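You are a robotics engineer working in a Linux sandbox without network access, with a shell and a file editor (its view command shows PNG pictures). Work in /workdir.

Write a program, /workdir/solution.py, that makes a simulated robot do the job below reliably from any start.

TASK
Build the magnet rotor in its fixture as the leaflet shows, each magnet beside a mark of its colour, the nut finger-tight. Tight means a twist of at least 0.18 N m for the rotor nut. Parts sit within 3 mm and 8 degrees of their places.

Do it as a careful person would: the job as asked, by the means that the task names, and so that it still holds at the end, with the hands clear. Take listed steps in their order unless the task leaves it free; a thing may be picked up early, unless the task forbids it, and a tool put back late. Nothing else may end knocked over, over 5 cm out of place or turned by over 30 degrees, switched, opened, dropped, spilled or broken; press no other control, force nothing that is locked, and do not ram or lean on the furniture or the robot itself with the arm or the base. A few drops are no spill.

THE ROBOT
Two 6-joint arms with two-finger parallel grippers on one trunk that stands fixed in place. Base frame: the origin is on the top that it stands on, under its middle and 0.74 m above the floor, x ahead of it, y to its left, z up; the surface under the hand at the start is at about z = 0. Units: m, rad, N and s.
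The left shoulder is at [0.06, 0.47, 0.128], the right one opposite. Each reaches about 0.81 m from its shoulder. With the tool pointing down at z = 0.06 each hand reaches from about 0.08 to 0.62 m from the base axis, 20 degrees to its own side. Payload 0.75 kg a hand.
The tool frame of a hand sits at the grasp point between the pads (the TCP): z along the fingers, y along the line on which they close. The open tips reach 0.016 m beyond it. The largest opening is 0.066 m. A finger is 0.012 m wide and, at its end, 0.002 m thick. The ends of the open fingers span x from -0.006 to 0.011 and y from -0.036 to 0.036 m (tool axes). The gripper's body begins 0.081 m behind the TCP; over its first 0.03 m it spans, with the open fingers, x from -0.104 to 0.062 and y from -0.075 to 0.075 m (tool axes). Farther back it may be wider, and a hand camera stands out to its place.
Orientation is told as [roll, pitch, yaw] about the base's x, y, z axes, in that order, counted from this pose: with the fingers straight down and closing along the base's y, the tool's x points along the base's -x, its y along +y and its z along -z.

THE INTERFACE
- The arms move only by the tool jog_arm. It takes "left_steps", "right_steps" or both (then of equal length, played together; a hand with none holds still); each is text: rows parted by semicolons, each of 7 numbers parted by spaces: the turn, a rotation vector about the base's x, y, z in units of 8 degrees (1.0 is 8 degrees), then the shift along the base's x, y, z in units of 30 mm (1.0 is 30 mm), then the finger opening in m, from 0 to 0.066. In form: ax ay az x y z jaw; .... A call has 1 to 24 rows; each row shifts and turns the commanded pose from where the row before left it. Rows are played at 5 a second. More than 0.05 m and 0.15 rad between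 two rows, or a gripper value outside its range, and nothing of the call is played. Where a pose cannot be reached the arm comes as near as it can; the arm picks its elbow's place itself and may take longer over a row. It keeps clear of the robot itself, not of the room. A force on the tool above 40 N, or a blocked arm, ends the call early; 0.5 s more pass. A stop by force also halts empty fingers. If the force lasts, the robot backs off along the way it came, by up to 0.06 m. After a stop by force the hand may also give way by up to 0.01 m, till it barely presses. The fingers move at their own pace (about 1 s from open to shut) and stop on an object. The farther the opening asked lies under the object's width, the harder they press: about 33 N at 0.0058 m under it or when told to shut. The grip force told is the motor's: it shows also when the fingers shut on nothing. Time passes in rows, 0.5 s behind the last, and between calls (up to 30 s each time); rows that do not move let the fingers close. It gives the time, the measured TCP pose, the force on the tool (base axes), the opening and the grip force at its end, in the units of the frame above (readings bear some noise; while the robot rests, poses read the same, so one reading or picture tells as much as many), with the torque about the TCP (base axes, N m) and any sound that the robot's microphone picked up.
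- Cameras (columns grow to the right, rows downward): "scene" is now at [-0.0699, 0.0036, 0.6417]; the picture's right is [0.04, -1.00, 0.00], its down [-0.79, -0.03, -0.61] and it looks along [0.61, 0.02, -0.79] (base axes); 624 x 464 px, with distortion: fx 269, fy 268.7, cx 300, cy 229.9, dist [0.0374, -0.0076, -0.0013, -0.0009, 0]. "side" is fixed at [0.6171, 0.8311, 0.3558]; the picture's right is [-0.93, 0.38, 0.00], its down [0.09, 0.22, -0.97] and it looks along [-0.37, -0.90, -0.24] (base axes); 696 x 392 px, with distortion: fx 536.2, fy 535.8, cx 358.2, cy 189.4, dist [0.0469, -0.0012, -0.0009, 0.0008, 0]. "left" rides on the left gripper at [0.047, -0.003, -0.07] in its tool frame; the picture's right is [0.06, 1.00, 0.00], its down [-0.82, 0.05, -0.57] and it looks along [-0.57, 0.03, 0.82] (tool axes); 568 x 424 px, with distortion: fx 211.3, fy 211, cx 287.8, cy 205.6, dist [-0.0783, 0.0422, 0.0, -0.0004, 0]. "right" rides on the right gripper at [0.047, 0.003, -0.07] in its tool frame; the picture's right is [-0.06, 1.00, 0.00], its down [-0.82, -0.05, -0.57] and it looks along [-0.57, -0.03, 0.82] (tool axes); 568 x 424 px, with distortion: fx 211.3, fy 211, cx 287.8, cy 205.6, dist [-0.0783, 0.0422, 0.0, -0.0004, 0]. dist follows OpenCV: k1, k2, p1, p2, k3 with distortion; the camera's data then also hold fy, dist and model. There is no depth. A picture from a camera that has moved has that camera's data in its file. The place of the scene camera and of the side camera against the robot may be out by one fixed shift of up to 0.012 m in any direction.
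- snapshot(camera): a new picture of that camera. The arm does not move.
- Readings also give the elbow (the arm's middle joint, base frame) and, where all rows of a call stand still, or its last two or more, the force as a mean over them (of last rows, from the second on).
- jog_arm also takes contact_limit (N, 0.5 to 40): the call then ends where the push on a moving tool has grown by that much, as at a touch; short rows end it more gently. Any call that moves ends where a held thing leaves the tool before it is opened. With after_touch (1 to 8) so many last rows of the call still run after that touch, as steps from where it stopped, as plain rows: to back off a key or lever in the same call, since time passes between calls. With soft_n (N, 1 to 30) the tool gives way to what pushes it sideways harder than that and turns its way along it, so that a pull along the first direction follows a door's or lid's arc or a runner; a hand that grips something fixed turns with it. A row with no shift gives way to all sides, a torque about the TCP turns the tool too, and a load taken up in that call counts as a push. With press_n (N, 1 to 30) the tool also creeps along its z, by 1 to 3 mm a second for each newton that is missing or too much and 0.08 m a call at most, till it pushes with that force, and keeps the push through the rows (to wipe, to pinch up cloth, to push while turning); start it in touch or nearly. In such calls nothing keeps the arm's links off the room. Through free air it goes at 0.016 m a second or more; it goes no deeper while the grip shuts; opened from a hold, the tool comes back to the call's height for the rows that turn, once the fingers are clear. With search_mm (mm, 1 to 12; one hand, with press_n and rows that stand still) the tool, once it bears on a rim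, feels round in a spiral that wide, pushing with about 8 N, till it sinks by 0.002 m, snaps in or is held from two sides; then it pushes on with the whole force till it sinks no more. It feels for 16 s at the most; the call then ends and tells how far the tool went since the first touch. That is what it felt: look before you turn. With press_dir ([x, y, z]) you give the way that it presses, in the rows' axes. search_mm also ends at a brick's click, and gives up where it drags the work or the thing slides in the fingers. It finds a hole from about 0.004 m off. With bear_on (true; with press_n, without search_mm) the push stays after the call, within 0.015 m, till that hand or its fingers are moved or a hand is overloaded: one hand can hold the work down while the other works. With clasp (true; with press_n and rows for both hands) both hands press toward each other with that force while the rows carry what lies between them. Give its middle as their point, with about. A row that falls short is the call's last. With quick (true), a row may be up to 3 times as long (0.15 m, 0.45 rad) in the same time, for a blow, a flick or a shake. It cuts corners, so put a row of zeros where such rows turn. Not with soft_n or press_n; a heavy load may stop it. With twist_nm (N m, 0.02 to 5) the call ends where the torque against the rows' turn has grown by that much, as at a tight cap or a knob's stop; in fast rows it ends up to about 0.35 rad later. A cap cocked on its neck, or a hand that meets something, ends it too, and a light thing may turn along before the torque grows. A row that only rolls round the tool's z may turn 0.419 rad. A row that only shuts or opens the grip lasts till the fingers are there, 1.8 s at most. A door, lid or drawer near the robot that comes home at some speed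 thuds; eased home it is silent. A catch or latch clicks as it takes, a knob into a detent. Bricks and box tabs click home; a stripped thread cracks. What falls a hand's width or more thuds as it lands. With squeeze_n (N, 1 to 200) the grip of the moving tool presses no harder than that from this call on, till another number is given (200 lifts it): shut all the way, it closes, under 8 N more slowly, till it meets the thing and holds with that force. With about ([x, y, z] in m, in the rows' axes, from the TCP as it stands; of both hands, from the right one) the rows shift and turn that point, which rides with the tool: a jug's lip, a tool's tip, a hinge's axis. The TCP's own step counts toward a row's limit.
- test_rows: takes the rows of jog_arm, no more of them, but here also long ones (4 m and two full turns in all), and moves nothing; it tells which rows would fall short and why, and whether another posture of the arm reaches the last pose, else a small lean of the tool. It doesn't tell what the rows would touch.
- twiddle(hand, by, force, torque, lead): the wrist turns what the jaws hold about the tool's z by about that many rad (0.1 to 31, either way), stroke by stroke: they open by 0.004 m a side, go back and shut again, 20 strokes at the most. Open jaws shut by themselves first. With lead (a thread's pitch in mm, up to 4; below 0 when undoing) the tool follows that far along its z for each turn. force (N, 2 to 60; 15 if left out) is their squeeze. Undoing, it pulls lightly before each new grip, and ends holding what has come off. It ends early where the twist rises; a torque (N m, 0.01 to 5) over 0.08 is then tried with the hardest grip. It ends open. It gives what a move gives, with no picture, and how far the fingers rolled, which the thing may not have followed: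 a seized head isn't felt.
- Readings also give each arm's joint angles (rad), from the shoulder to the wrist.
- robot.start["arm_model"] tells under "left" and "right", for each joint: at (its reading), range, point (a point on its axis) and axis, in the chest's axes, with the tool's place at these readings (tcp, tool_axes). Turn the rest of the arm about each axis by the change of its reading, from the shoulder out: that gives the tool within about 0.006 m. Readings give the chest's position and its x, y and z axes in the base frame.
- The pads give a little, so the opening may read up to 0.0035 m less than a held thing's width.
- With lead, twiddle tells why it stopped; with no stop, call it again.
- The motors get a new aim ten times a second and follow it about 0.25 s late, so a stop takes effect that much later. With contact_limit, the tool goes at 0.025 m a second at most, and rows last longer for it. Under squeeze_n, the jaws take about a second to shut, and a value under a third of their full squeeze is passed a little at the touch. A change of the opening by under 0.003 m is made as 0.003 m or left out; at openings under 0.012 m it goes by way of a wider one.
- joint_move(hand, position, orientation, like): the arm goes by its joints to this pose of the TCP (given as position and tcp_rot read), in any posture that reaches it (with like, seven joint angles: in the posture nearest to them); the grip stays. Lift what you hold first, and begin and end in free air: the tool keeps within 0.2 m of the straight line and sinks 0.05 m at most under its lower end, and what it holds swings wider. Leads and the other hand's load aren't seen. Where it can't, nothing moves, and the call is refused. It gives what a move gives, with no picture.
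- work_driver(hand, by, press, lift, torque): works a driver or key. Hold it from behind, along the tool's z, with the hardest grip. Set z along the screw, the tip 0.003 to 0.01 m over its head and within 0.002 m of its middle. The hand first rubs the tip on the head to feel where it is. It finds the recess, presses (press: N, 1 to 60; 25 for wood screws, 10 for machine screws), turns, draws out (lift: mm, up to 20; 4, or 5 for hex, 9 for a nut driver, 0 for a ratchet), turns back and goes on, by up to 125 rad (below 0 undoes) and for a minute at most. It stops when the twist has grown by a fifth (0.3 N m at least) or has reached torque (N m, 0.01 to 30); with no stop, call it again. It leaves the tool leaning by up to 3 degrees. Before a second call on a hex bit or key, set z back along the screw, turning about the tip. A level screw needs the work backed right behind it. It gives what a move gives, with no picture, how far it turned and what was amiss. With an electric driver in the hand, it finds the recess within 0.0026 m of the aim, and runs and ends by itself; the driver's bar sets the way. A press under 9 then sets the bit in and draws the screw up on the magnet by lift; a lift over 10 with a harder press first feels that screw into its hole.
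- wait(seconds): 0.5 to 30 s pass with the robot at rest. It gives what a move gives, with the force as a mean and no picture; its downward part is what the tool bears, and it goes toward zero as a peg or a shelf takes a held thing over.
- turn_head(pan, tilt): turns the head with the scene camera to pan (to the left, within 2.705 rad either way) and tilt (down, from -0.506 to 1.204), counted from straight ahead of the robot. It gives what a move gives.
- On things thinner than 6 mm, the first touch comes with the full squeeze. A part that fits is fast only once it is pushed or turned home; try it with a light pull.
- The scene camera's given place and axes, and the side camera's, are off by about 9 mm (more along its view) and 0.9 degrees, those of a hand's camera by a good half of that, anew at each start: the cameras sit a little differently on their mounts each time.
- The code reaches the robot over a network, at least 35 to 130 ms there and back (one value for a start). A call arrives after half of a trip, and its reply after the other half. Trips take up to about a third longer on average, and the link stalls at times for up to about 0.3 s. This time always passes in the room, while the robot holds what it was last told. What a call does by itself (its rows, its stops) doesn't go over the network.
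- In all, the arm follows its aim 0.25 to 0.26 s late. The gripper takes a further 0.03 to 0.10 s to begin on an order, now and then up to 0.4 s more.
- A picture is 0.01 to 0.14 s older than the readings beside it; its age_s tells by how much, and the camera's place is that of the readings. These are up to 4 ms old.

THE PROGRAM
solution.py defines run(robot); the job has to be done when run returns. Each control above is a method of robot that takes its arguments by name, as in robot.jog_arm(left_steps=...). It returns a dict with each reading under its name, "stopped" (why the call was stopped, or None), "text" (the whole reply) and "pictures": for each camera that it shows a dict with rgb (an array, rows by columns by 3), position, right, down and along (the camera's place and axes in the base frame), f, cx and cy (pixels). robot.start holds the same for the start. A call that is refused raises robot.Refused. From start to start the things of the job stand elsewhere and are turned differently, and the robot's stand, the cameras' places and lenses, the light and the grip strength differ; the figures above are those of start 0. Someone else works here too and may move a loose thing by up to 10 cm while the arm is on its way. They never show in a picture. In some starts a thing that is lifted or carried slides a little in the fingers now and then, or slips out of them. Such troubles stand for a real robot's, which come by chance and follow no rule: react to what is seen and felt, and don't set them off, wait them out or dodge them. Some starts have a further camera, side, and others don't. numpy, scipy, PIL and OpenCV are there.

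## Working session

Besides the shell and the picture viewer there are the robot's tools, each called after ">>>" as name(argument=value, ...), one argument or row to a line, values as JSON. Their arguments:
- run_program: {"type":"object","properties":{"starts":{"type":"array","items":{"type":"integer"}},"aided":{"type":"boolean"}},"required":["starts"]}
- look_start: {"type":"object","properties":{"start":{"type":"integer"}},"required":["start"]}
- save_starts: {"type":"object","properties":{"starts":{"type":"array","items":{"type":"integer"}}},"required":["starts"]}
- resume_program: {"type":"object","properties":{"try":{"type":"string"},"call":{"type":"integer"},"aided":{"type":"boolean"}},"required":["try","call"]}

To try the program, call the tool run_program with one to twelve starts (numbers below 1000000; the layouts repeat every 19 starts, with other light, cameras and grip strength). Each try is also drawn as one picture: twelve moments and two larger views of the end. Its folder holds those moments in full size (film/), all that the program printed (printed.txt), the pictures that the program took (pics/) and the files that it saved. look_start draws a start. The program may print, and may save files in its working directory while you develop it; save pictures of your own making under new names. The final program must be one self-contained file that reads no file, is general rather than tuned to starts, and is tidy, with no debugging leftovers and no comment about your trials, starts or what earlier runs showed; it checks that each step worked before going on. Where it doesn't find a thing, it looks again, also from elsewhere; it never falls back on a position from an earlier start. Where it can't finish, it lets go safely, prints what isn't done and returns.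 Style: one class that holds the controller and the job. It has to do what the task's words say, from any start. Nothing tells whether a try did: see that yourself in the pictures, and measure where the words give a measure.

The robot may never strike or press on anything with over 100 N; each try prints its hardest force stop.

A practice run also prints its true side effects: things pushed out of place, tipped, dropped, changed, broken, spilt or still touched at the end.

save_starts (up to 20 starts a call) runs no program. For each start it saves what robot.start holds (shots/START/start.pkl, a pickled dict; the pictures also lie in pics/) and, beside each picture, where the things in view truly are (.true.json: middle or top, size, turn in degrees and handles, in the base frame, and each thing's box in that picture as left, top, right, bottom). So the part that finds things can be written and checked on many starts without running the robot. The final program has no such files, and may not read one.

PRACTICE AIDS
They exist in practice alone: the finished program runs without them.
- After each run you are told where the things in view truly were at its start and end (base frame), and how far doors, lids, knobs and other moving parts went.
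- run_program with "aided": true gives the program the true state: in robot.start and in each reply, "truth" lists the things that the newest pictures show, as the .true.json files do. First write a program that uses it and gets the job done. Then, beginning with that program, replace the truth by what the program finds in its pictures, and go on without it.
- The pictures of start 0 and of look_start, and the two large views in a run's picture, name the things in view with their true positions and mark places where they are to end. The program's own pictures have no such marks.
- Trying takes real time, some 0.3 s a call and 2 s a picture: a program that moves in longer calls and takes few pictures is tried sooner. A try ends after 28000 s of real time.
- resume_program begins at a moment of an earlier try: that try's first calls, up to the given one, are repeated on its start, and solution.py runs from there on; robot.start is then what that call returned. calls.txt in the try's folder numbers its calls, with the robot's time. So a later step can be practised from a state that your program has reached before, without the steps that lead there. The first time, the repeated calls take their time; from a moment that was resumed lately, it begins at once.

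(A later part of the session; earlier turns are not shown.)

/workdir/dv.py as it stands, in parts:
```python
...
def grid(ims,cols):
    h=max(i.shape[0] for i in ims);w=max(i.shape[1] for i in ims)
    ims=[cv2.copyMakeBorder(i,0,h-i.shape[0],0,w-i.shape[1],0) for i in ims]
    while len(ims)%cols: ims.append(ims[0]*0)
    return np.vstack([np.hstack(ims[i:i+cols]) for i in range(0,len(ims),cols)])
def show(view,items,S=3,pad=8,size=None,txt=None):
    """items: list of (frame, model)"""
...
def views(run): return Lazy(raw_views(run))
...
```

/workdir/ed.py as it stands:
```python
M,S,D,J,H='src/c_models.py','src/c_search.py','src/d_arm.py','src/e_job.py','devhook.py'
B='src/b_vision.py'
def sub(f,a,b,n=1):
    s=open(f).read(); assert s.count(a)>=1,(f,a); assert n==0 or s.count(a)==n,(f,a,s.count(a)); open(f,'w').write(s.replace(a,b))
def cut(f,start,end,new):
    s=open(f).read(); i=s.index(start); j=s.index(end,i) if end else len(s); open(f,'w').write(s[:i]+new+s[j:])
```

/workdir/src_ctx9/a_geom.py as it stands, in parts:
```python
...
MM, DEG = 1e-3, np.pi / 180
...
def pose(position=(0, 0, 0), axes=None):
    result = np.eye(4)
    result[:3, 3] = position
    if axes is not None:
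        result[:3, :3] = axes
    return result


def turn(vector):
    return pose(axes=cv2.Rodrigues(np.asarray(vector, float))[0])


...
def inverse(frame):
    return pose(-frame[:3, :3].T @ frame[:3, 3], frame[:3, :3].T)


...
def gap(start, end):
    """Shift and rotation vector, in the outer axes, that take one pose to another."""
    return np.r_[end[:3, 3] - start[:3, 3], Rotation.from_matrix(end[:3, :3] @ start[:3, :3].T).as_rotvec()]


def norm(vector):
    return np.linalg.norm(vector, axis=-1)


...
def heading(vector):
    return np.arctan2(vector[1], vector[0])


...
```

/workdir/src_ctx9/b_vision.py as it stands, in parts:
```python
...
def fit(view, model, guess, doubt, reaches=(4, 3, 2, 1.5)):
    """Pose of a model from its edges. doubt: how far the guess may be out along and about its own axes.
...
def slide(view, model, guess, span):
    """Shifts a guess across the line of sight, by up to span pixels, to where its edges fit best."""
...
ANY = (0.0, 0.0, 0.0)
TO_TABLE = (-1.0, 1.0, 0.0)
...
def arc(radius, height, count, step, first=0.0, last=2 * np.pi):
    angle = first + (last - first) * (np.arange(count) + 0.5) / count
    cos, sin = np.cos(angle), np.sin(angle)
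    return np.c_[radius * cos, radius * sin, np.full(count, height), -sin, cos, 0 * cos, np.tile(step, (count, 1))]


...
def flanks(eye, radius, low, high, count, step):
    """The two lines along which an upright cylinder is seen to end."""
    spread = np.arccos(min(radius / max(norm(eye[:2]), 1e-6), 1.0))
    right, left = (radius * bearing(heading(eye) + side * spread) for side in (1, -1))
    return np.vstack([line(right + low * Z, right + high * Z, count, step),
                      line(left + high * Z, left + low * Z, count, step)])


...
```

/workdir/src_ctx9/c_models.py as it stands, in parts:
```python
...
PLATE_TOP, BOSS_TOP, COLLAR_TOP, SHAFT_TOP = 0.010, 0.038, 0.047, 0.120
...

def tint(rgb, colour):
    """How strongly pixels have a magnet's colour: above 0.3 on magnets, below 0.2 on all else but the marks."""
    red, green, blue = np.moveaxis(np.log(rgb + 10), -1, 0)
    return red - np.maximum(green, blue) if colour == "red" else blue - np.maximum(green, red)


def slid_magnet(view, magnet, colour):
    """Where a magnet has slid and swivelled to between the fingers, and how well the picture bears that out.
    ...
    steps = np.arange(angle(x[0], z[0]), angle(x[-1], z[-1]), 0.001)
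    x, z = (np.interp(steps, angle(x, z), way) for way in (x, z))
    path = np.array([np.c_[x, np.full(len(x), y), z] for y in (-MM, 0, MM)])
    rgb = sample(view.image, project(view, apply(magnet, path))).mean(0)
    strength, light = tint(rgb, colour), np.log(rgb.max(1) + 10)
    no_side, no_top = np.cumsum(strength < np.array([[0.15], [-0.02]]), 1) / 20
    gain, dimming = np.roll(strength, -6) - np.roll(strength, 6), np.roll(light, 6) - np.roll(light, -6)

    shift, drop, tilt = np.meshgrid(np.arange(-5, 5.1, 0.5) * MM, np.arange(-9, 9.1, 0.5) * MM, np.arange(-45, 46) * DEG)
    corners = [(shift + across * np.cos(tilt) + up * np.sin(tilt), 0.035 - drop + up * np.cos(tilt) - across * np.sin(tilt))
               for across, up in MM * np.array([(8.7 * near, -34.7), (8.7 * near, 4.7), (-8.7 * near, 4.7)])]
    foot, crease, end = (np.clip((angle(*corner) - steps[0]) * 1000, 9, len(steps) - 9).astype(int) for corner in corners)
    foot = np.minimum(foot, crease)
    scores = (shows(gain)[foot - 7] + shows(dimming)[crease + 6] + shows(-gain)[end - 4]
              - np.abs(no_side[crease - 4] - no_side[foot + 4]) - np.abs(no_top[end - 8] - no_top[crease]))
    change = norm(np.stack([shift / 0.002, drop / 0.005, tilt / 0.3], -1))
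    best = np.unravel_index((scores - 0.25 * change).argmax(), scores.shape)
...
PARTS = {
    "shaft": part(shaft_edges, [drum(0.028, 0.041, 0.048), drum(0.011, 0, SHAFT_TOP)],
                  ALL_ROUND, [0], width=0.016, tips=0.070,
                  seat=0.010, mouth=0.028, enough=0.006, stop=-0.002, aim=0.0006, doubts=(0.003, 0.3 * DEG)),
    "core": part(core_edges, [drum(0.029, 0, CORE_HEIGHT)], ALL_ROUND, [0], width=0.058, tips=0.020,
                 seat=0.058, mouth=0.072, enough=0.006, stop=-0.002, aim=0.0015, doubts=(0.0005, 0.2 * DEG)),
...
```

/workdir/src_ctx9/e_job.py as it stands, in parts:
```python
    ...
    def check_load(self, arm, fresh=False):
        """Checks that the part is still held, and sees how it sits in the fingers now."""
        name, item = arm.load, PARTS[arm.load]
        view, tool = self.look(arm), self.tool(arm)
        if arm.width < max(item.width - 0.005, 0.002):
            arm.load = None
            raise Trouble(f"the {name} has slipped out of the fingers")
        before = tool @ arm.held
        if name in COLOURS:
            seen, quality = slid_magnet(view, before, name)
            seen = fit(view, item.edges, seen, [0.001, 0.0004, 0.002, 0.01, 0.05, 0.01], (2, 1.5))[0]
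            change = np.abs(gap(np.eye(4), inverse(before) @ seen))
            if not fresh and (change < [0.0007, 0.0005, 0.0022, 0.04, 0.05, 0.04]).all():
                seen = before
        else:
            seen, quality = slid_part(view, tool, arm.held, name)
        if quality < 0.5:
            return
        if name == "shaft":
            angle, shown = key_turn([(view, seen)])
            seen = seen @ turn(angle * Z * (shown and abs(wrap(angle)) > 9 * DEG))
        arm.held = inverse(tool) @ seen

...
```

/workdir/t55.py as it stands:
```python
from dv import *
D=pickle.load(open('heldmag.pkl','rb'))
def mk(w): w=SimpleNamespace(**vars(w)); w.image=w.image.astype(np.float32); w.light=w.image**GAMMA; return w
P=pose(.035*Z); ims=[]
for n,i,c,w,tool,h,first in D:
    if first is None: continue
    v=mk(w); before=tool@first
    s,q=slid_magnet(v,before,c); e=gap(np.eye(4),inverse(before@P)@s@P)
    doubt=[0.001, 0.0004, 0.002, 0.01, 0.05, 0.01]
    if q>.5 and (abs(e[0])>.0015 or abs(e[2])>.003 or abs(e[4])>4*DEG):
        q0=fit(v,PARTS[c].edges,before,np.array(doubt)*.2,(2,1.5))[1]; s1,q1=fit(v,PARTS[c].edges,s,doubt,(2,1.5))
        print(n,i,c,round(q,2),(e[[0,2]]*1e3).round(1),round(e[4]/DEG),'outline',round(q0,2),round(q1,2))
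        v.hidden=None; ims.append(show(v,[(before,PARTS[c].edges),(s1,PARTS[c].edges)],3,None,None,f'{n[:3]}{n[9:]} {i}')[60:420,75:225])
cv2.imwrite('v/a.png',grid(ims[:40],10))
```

View /workdir/v/a.png

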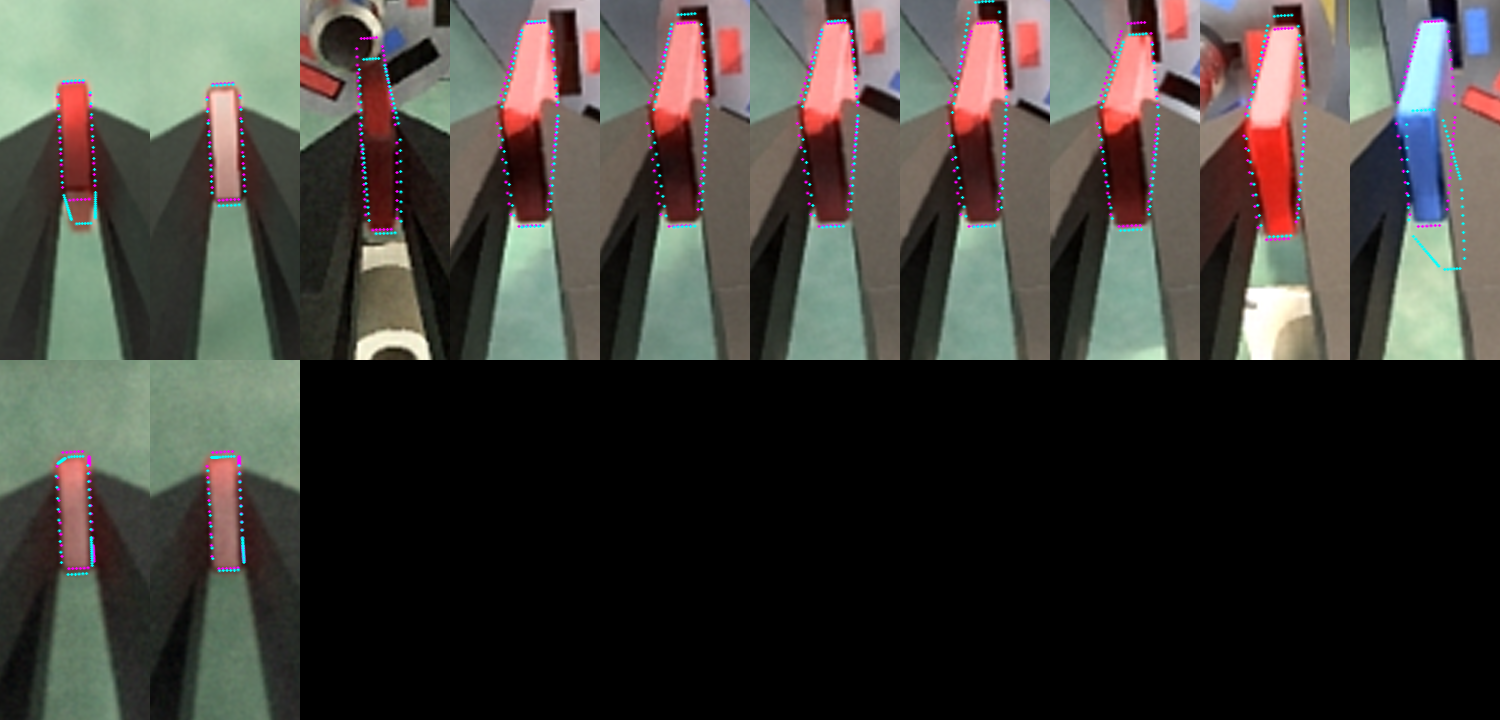

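```bash
cd /workdir && python - <<'E'
from ed import *
sub(M,'''    red, green, blue = np.moveaxis(np.log(rgb + 10), -1, 0)
    return red - np.maximum(green, blue) if colour == "red" else blue - np.maximum(green, red)
''','''    red, green, blue = np.moveaxis(np.log(rgb + 10), -1, 0)
    glaring = rgb[..., 2] > 245
    return red - np.maximum(green, blue) if colour == "red" else blue - np.maximum(green * ~glaring, red)
''')
sub(M,"np.arange(-45, 46) * DEG)","np.arange(-30, 31) * DEG)")
sub(J,'''            seen, quality = slid_magnet(view, before, name)
            seen = fit(view, item.edges, seen, [0.001, 0.0004, 0.002, 0.01, 0.05, 0.01], (2, 1.5))[0]
            change = np.abs(gap(np.eye(4), inverse(before) @ seen))
            if not fresh and (change < [0.0007, 0.0005, 0.0022, 0.04, 0.05, 0.04]).all():
                seen = before
''','''            doubt = np.array([0.001, 0.0004, 0.002, 0.01, 0.05, 0.01])
            seen, quality = slid_magnet(view, before, name)
            seen, outline = fit(view, item.edges, seen, doubt, (2, 1.5))
            change = np.abs(gap(np.eye(4), inverse(before) @ seen))
            slight = not fresh and (change < [0.0007, 0.0005, 0.0022, 0.04, 0.05, 0.04]).all()
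            if slight or outline < fit(view, item.edges, before, 0.2 * doubt, (2, 1.5))[1] - 0.2:
                seen = before
''')
E
python t55.py | cut -c1-100
python - <<'E'
from dv import *
ims=[]
for r,i in (('046_start98',27),('044_start68',21),('046_start91',87),('046_start91',89)):
    t,v,fr=views(r)[i]; ims.append(cv2.resize(v.image[...,::-1].astype(np.uint8)[20:300,120:470],None,fx=2,fy=2,interpolation=cv2.INTER_CUBIC))
cv2.imwrite('v/a.png',grid(ims,2))
E
```

```text
037_start38 68 red 0.86 [0.5 0. ] -10 outline 0.67 0.5
039_start38 68 red 0.64 [0.5 4.5] 5 outline 0.83 0.92
039_start39 58 red 0.92 [0.5 0.5] -8 outline 0.5 0.78
046_start91 35 red 0.81 [-1.5 -1. ] -4 outline 0.9 1.0
046_start91 37 red 0.89 [-1. -0.] -5 outline 0.76 0.74
046_start91 39 red 0.92 [-1.  0.] -4 outline 0.83 1.0
046_start91 41 red 0.94 [-0.5  0.5] -8 outline 0.83 0.48
046_start91 43 red 0.87 [-2.  -0.5] -1 outline 0.34 1.0
046_start91 54 red 0.71 [-0.  -0.5] -4 outline 0.64 0.67
046_start95 78 red 0.67 [ 2.  -3.5] 7 outline 0.71 0.76
046_start95 79 red 0.65 [ 1.  -0.5] 5 outline 0.67 1.0
```

View /workdir/v/a.png

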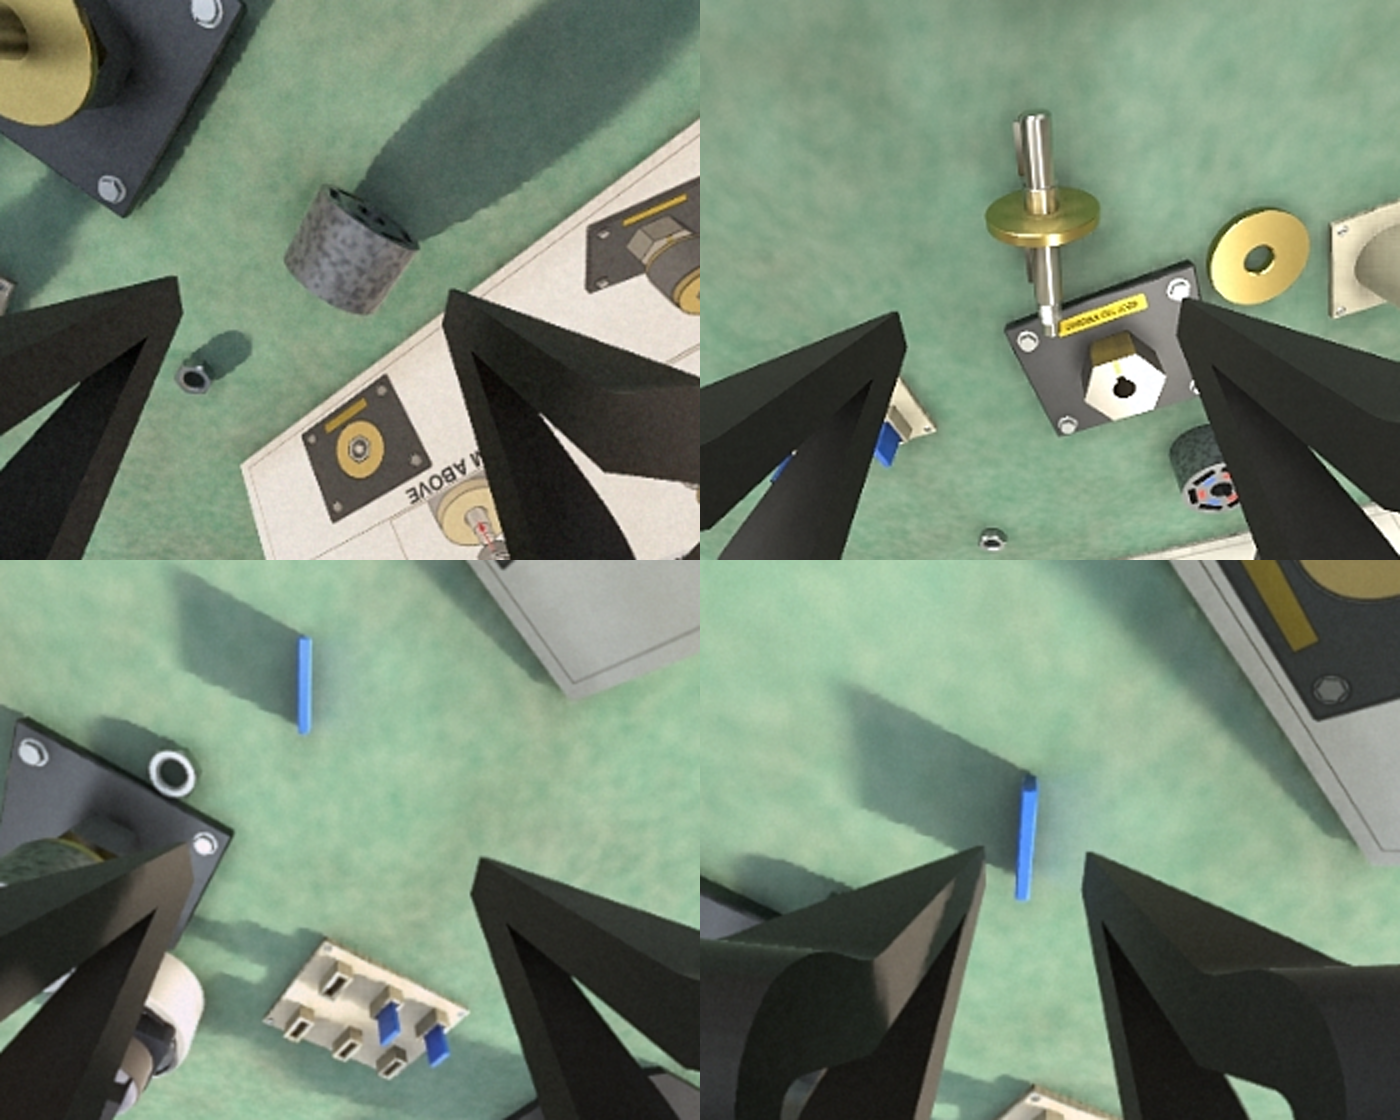

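```bash
cd /workdir && python - <<'E'
from ed import *
sub(M,'''def tint(rgb, colour):''','''def drum_edges(eye, radius, low, high, step=TO_TABLE):
    """The outline of a cylinder, seen from any side."""
    near, spread = heading(eye), np.arccos(min(radius / max(norm(eye[:2]), 1e-6), 1.0))
    edges = [flanks(eye, radius, low, high, int((high - low) / 0.003), step)] * bool(spread)
    for height, outward in ((low, -1), (high, 1)):
        side = np.sign(eye[2] - height)
        first, last = (spread, 2 * np.pi - spread) if side == outward else (-spread, spread)
        edges.append(arc(radius, height, int(radius * (last - first) / 0.003), side * np.array(step), near + first, near + last))
    return np.vstack(edges)


def fallen_shaft_edges(eye):
    stem = np.vstack([drum_edges(eye, 0.007, 0, 0.041, ANY), drum_edges(eye, 0.006, 0.110, SHAFT_TOP, ANY),
                      flanks(eye, 0.008, 0.05, 0.09, 12, ANY), flanks(eye, 0.007, 0.093, 0.109, 5, ANY)])
    share = (0.044 - stem[:, 2:3]) / (eye[2] - stem[:, 2:3])
    covered = (np.abs(share[:, 0] - 0.5) < 0.5) & (norm(stem[:, :2] + share * (eye[:2] - stem[:, :2])) < 0.03)
    return np.vstack([drum_edges(eye, 0.028, 0.041, COLLAR_TOP), stem[~covered]])


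def tint(rgb, colour):''')
E
cat > t59.py <<'E'
from dv import *
import time
def fallen(tilt,roll,height,middle): return pose(height*Z)@turn(tilt*DEG*Y)@turn(roll*DEG*Z)@pose(-middle*Z)
F={'core':(partial(drum_edges,radius=.029,low=0,high=.04),[fallen(90,0,.029,.02)],180),
   'shaft':(fallen_shaft_edges,[fallen(107,0,.0277,.044)],360),
   'blue':(PARTS['blue'].edges,[np.eye(4),fallen(90,90,.0025,.02),fallen(90,0,.009,.02)],180)}
ims=[]
for r,i,name,xy in (('046_start98',27,'core',(.352,.113)),('044_start68',21,'shaft',(.145,-.055)),('046_start91',86,'blue',(.25,0)),('046_start91',87,'blue',(.25,0)),('046_start91',88,'blue',(.25,0)),('046_start91',92,'blue',(.25,0))):
    t,v,fr=views(r)[i]; model,post,per=F[name]; t0=time.time(); res=[]
    for k,p in enumerate(post):
        R=[]
        for a in range(0,per,12):
            g=pose([*xy,0])@turn(a*DEG*Z)@p
            s=slide(v,model,g,45); ray=s[:3,3]-v.pose[:3,3]; s=pose(ray*(g[2,3]-s[2,3])/ray[2])@s; s=slide(v,model,s,8)
            s,q=fit(v,model,s,[.01]*3+[.08]*3,(8,5,3,2,1.5)); L=s@inverse(p)
            R.append((q,a,s,L))
        R.sort(key=lambda x:-x[0]); res.append(R[0])
        print(r,i,k,[(round(q,2),a,round(L[2,3]*1e3),round(np.degrees(np.arccos(min(L[2,2],1))))) for q,a,s,L in R[:4]],np.round(R[0][3][:2,3]*1e3))
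    print(time.time()-t0)
    ims.append(show(v,[(x[2],model) for x in res],4,15,480))
cv2.imwrite('v/a.png',grid(ims,3))
E
python t59.py | sed 's/np.float64//g'
```

```text
046_start98 27 0 [((0.98), 96, -1, 1), ((0.98), 108, -1, 1), ((0.62), 84, -5, 0), ((0.53), 0, -8, 8)] [363. 118.]
1.7079191207885742
044_start68 21 0 [((0.71), 348, -4, 7), ((0.48), 336, -3, 4), ((0.42), 324, 6, 1), ((0.4), 168, 0, 2)] [161. -61.]
6.047205924987793
046_start91 86 0 [((0.93), 36, -1, 9), ((0.92), 24, -5, 8), ((0.5), 48, -2, 2), ((0.43), 120, 1, 8)] [261.  -2.]
046_start91 86 1 [((0.5), 24, -1, 1), ((0.48), 36, 0, 1), ((0.32), 48, -11, 1), ((0.28), 120, 2, 0)] [255. -13.]
046_start91 86 2 [((1.0), 24, -14, 8), ((1.0), 36, -14, 8), ((1.0), 48, -14, 8), ((0.32), 108, -1, 3)] [251. -10.]
4.3259806632995605
046_start91 87 0 [((0.9), 24, -4, 3), ((0.8), 12, -13, 4), ((0.8), 36, -5, 0), ((0.7), 48, -12, 3)] [259.   0.]
046_start91 87 1 [((0.58), 24, 1, 1), ((0.57), 36, -1, 1), ((0.38), 120, 5, 1), ((0.35), 12, -11, 1)] [247.   1.]
046_start91 87 2 [((1.0), 24, -10, 2), ((1.0), 36, -10, 2), ((1.0), 48, -11, 1), ((0.28), 108, 2, 4)] [249.  -5.]
4.297057390213013
046_start91 88 0 [((0.9), 24, 1, 5), ((0.9), 36, -1, 4), ((0.9), 48, -5, 4), ((0.48), 12, -2, 4)] [259.  -0.]
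046_start91 88 1 [((0.4), 36, -6, 1), ((0.38), 24, 0, 1), ((0.3), 120, -1, 0), ((0.23), 12, -9, 0)] [250. -12.]
046_start91 88 2 [((1.0), 36, -18, 2), ((1.0), 48, -19, 2), ((0.98), 24, -17, 2), ((0.32), 120, 1, 4)] [247.  -6.]
4.230377912521362
046_start91 92 0 [((0.9), 24, -1, 3), ((0.9), 36, -2, 4), ((0.67), 12, -3, 2), ((0.5), 48, -2, 5)] [258.  -2.]
046_start91 92 1 [((0.47), 36, -1, 1), ((0.45), 24, -2, 0), ((0.28), 120, 1, 0), ((0.27), 132, 0, 1)] [253. -13.]
046_start91 92 2 [((0.9), 24, -4, 4), ((0.9), 36, -2, 4), ((0.53), 48, -1, 3), ((0.32), 96, -1, 3)] [253.  -6.]
4.286059617996216
```

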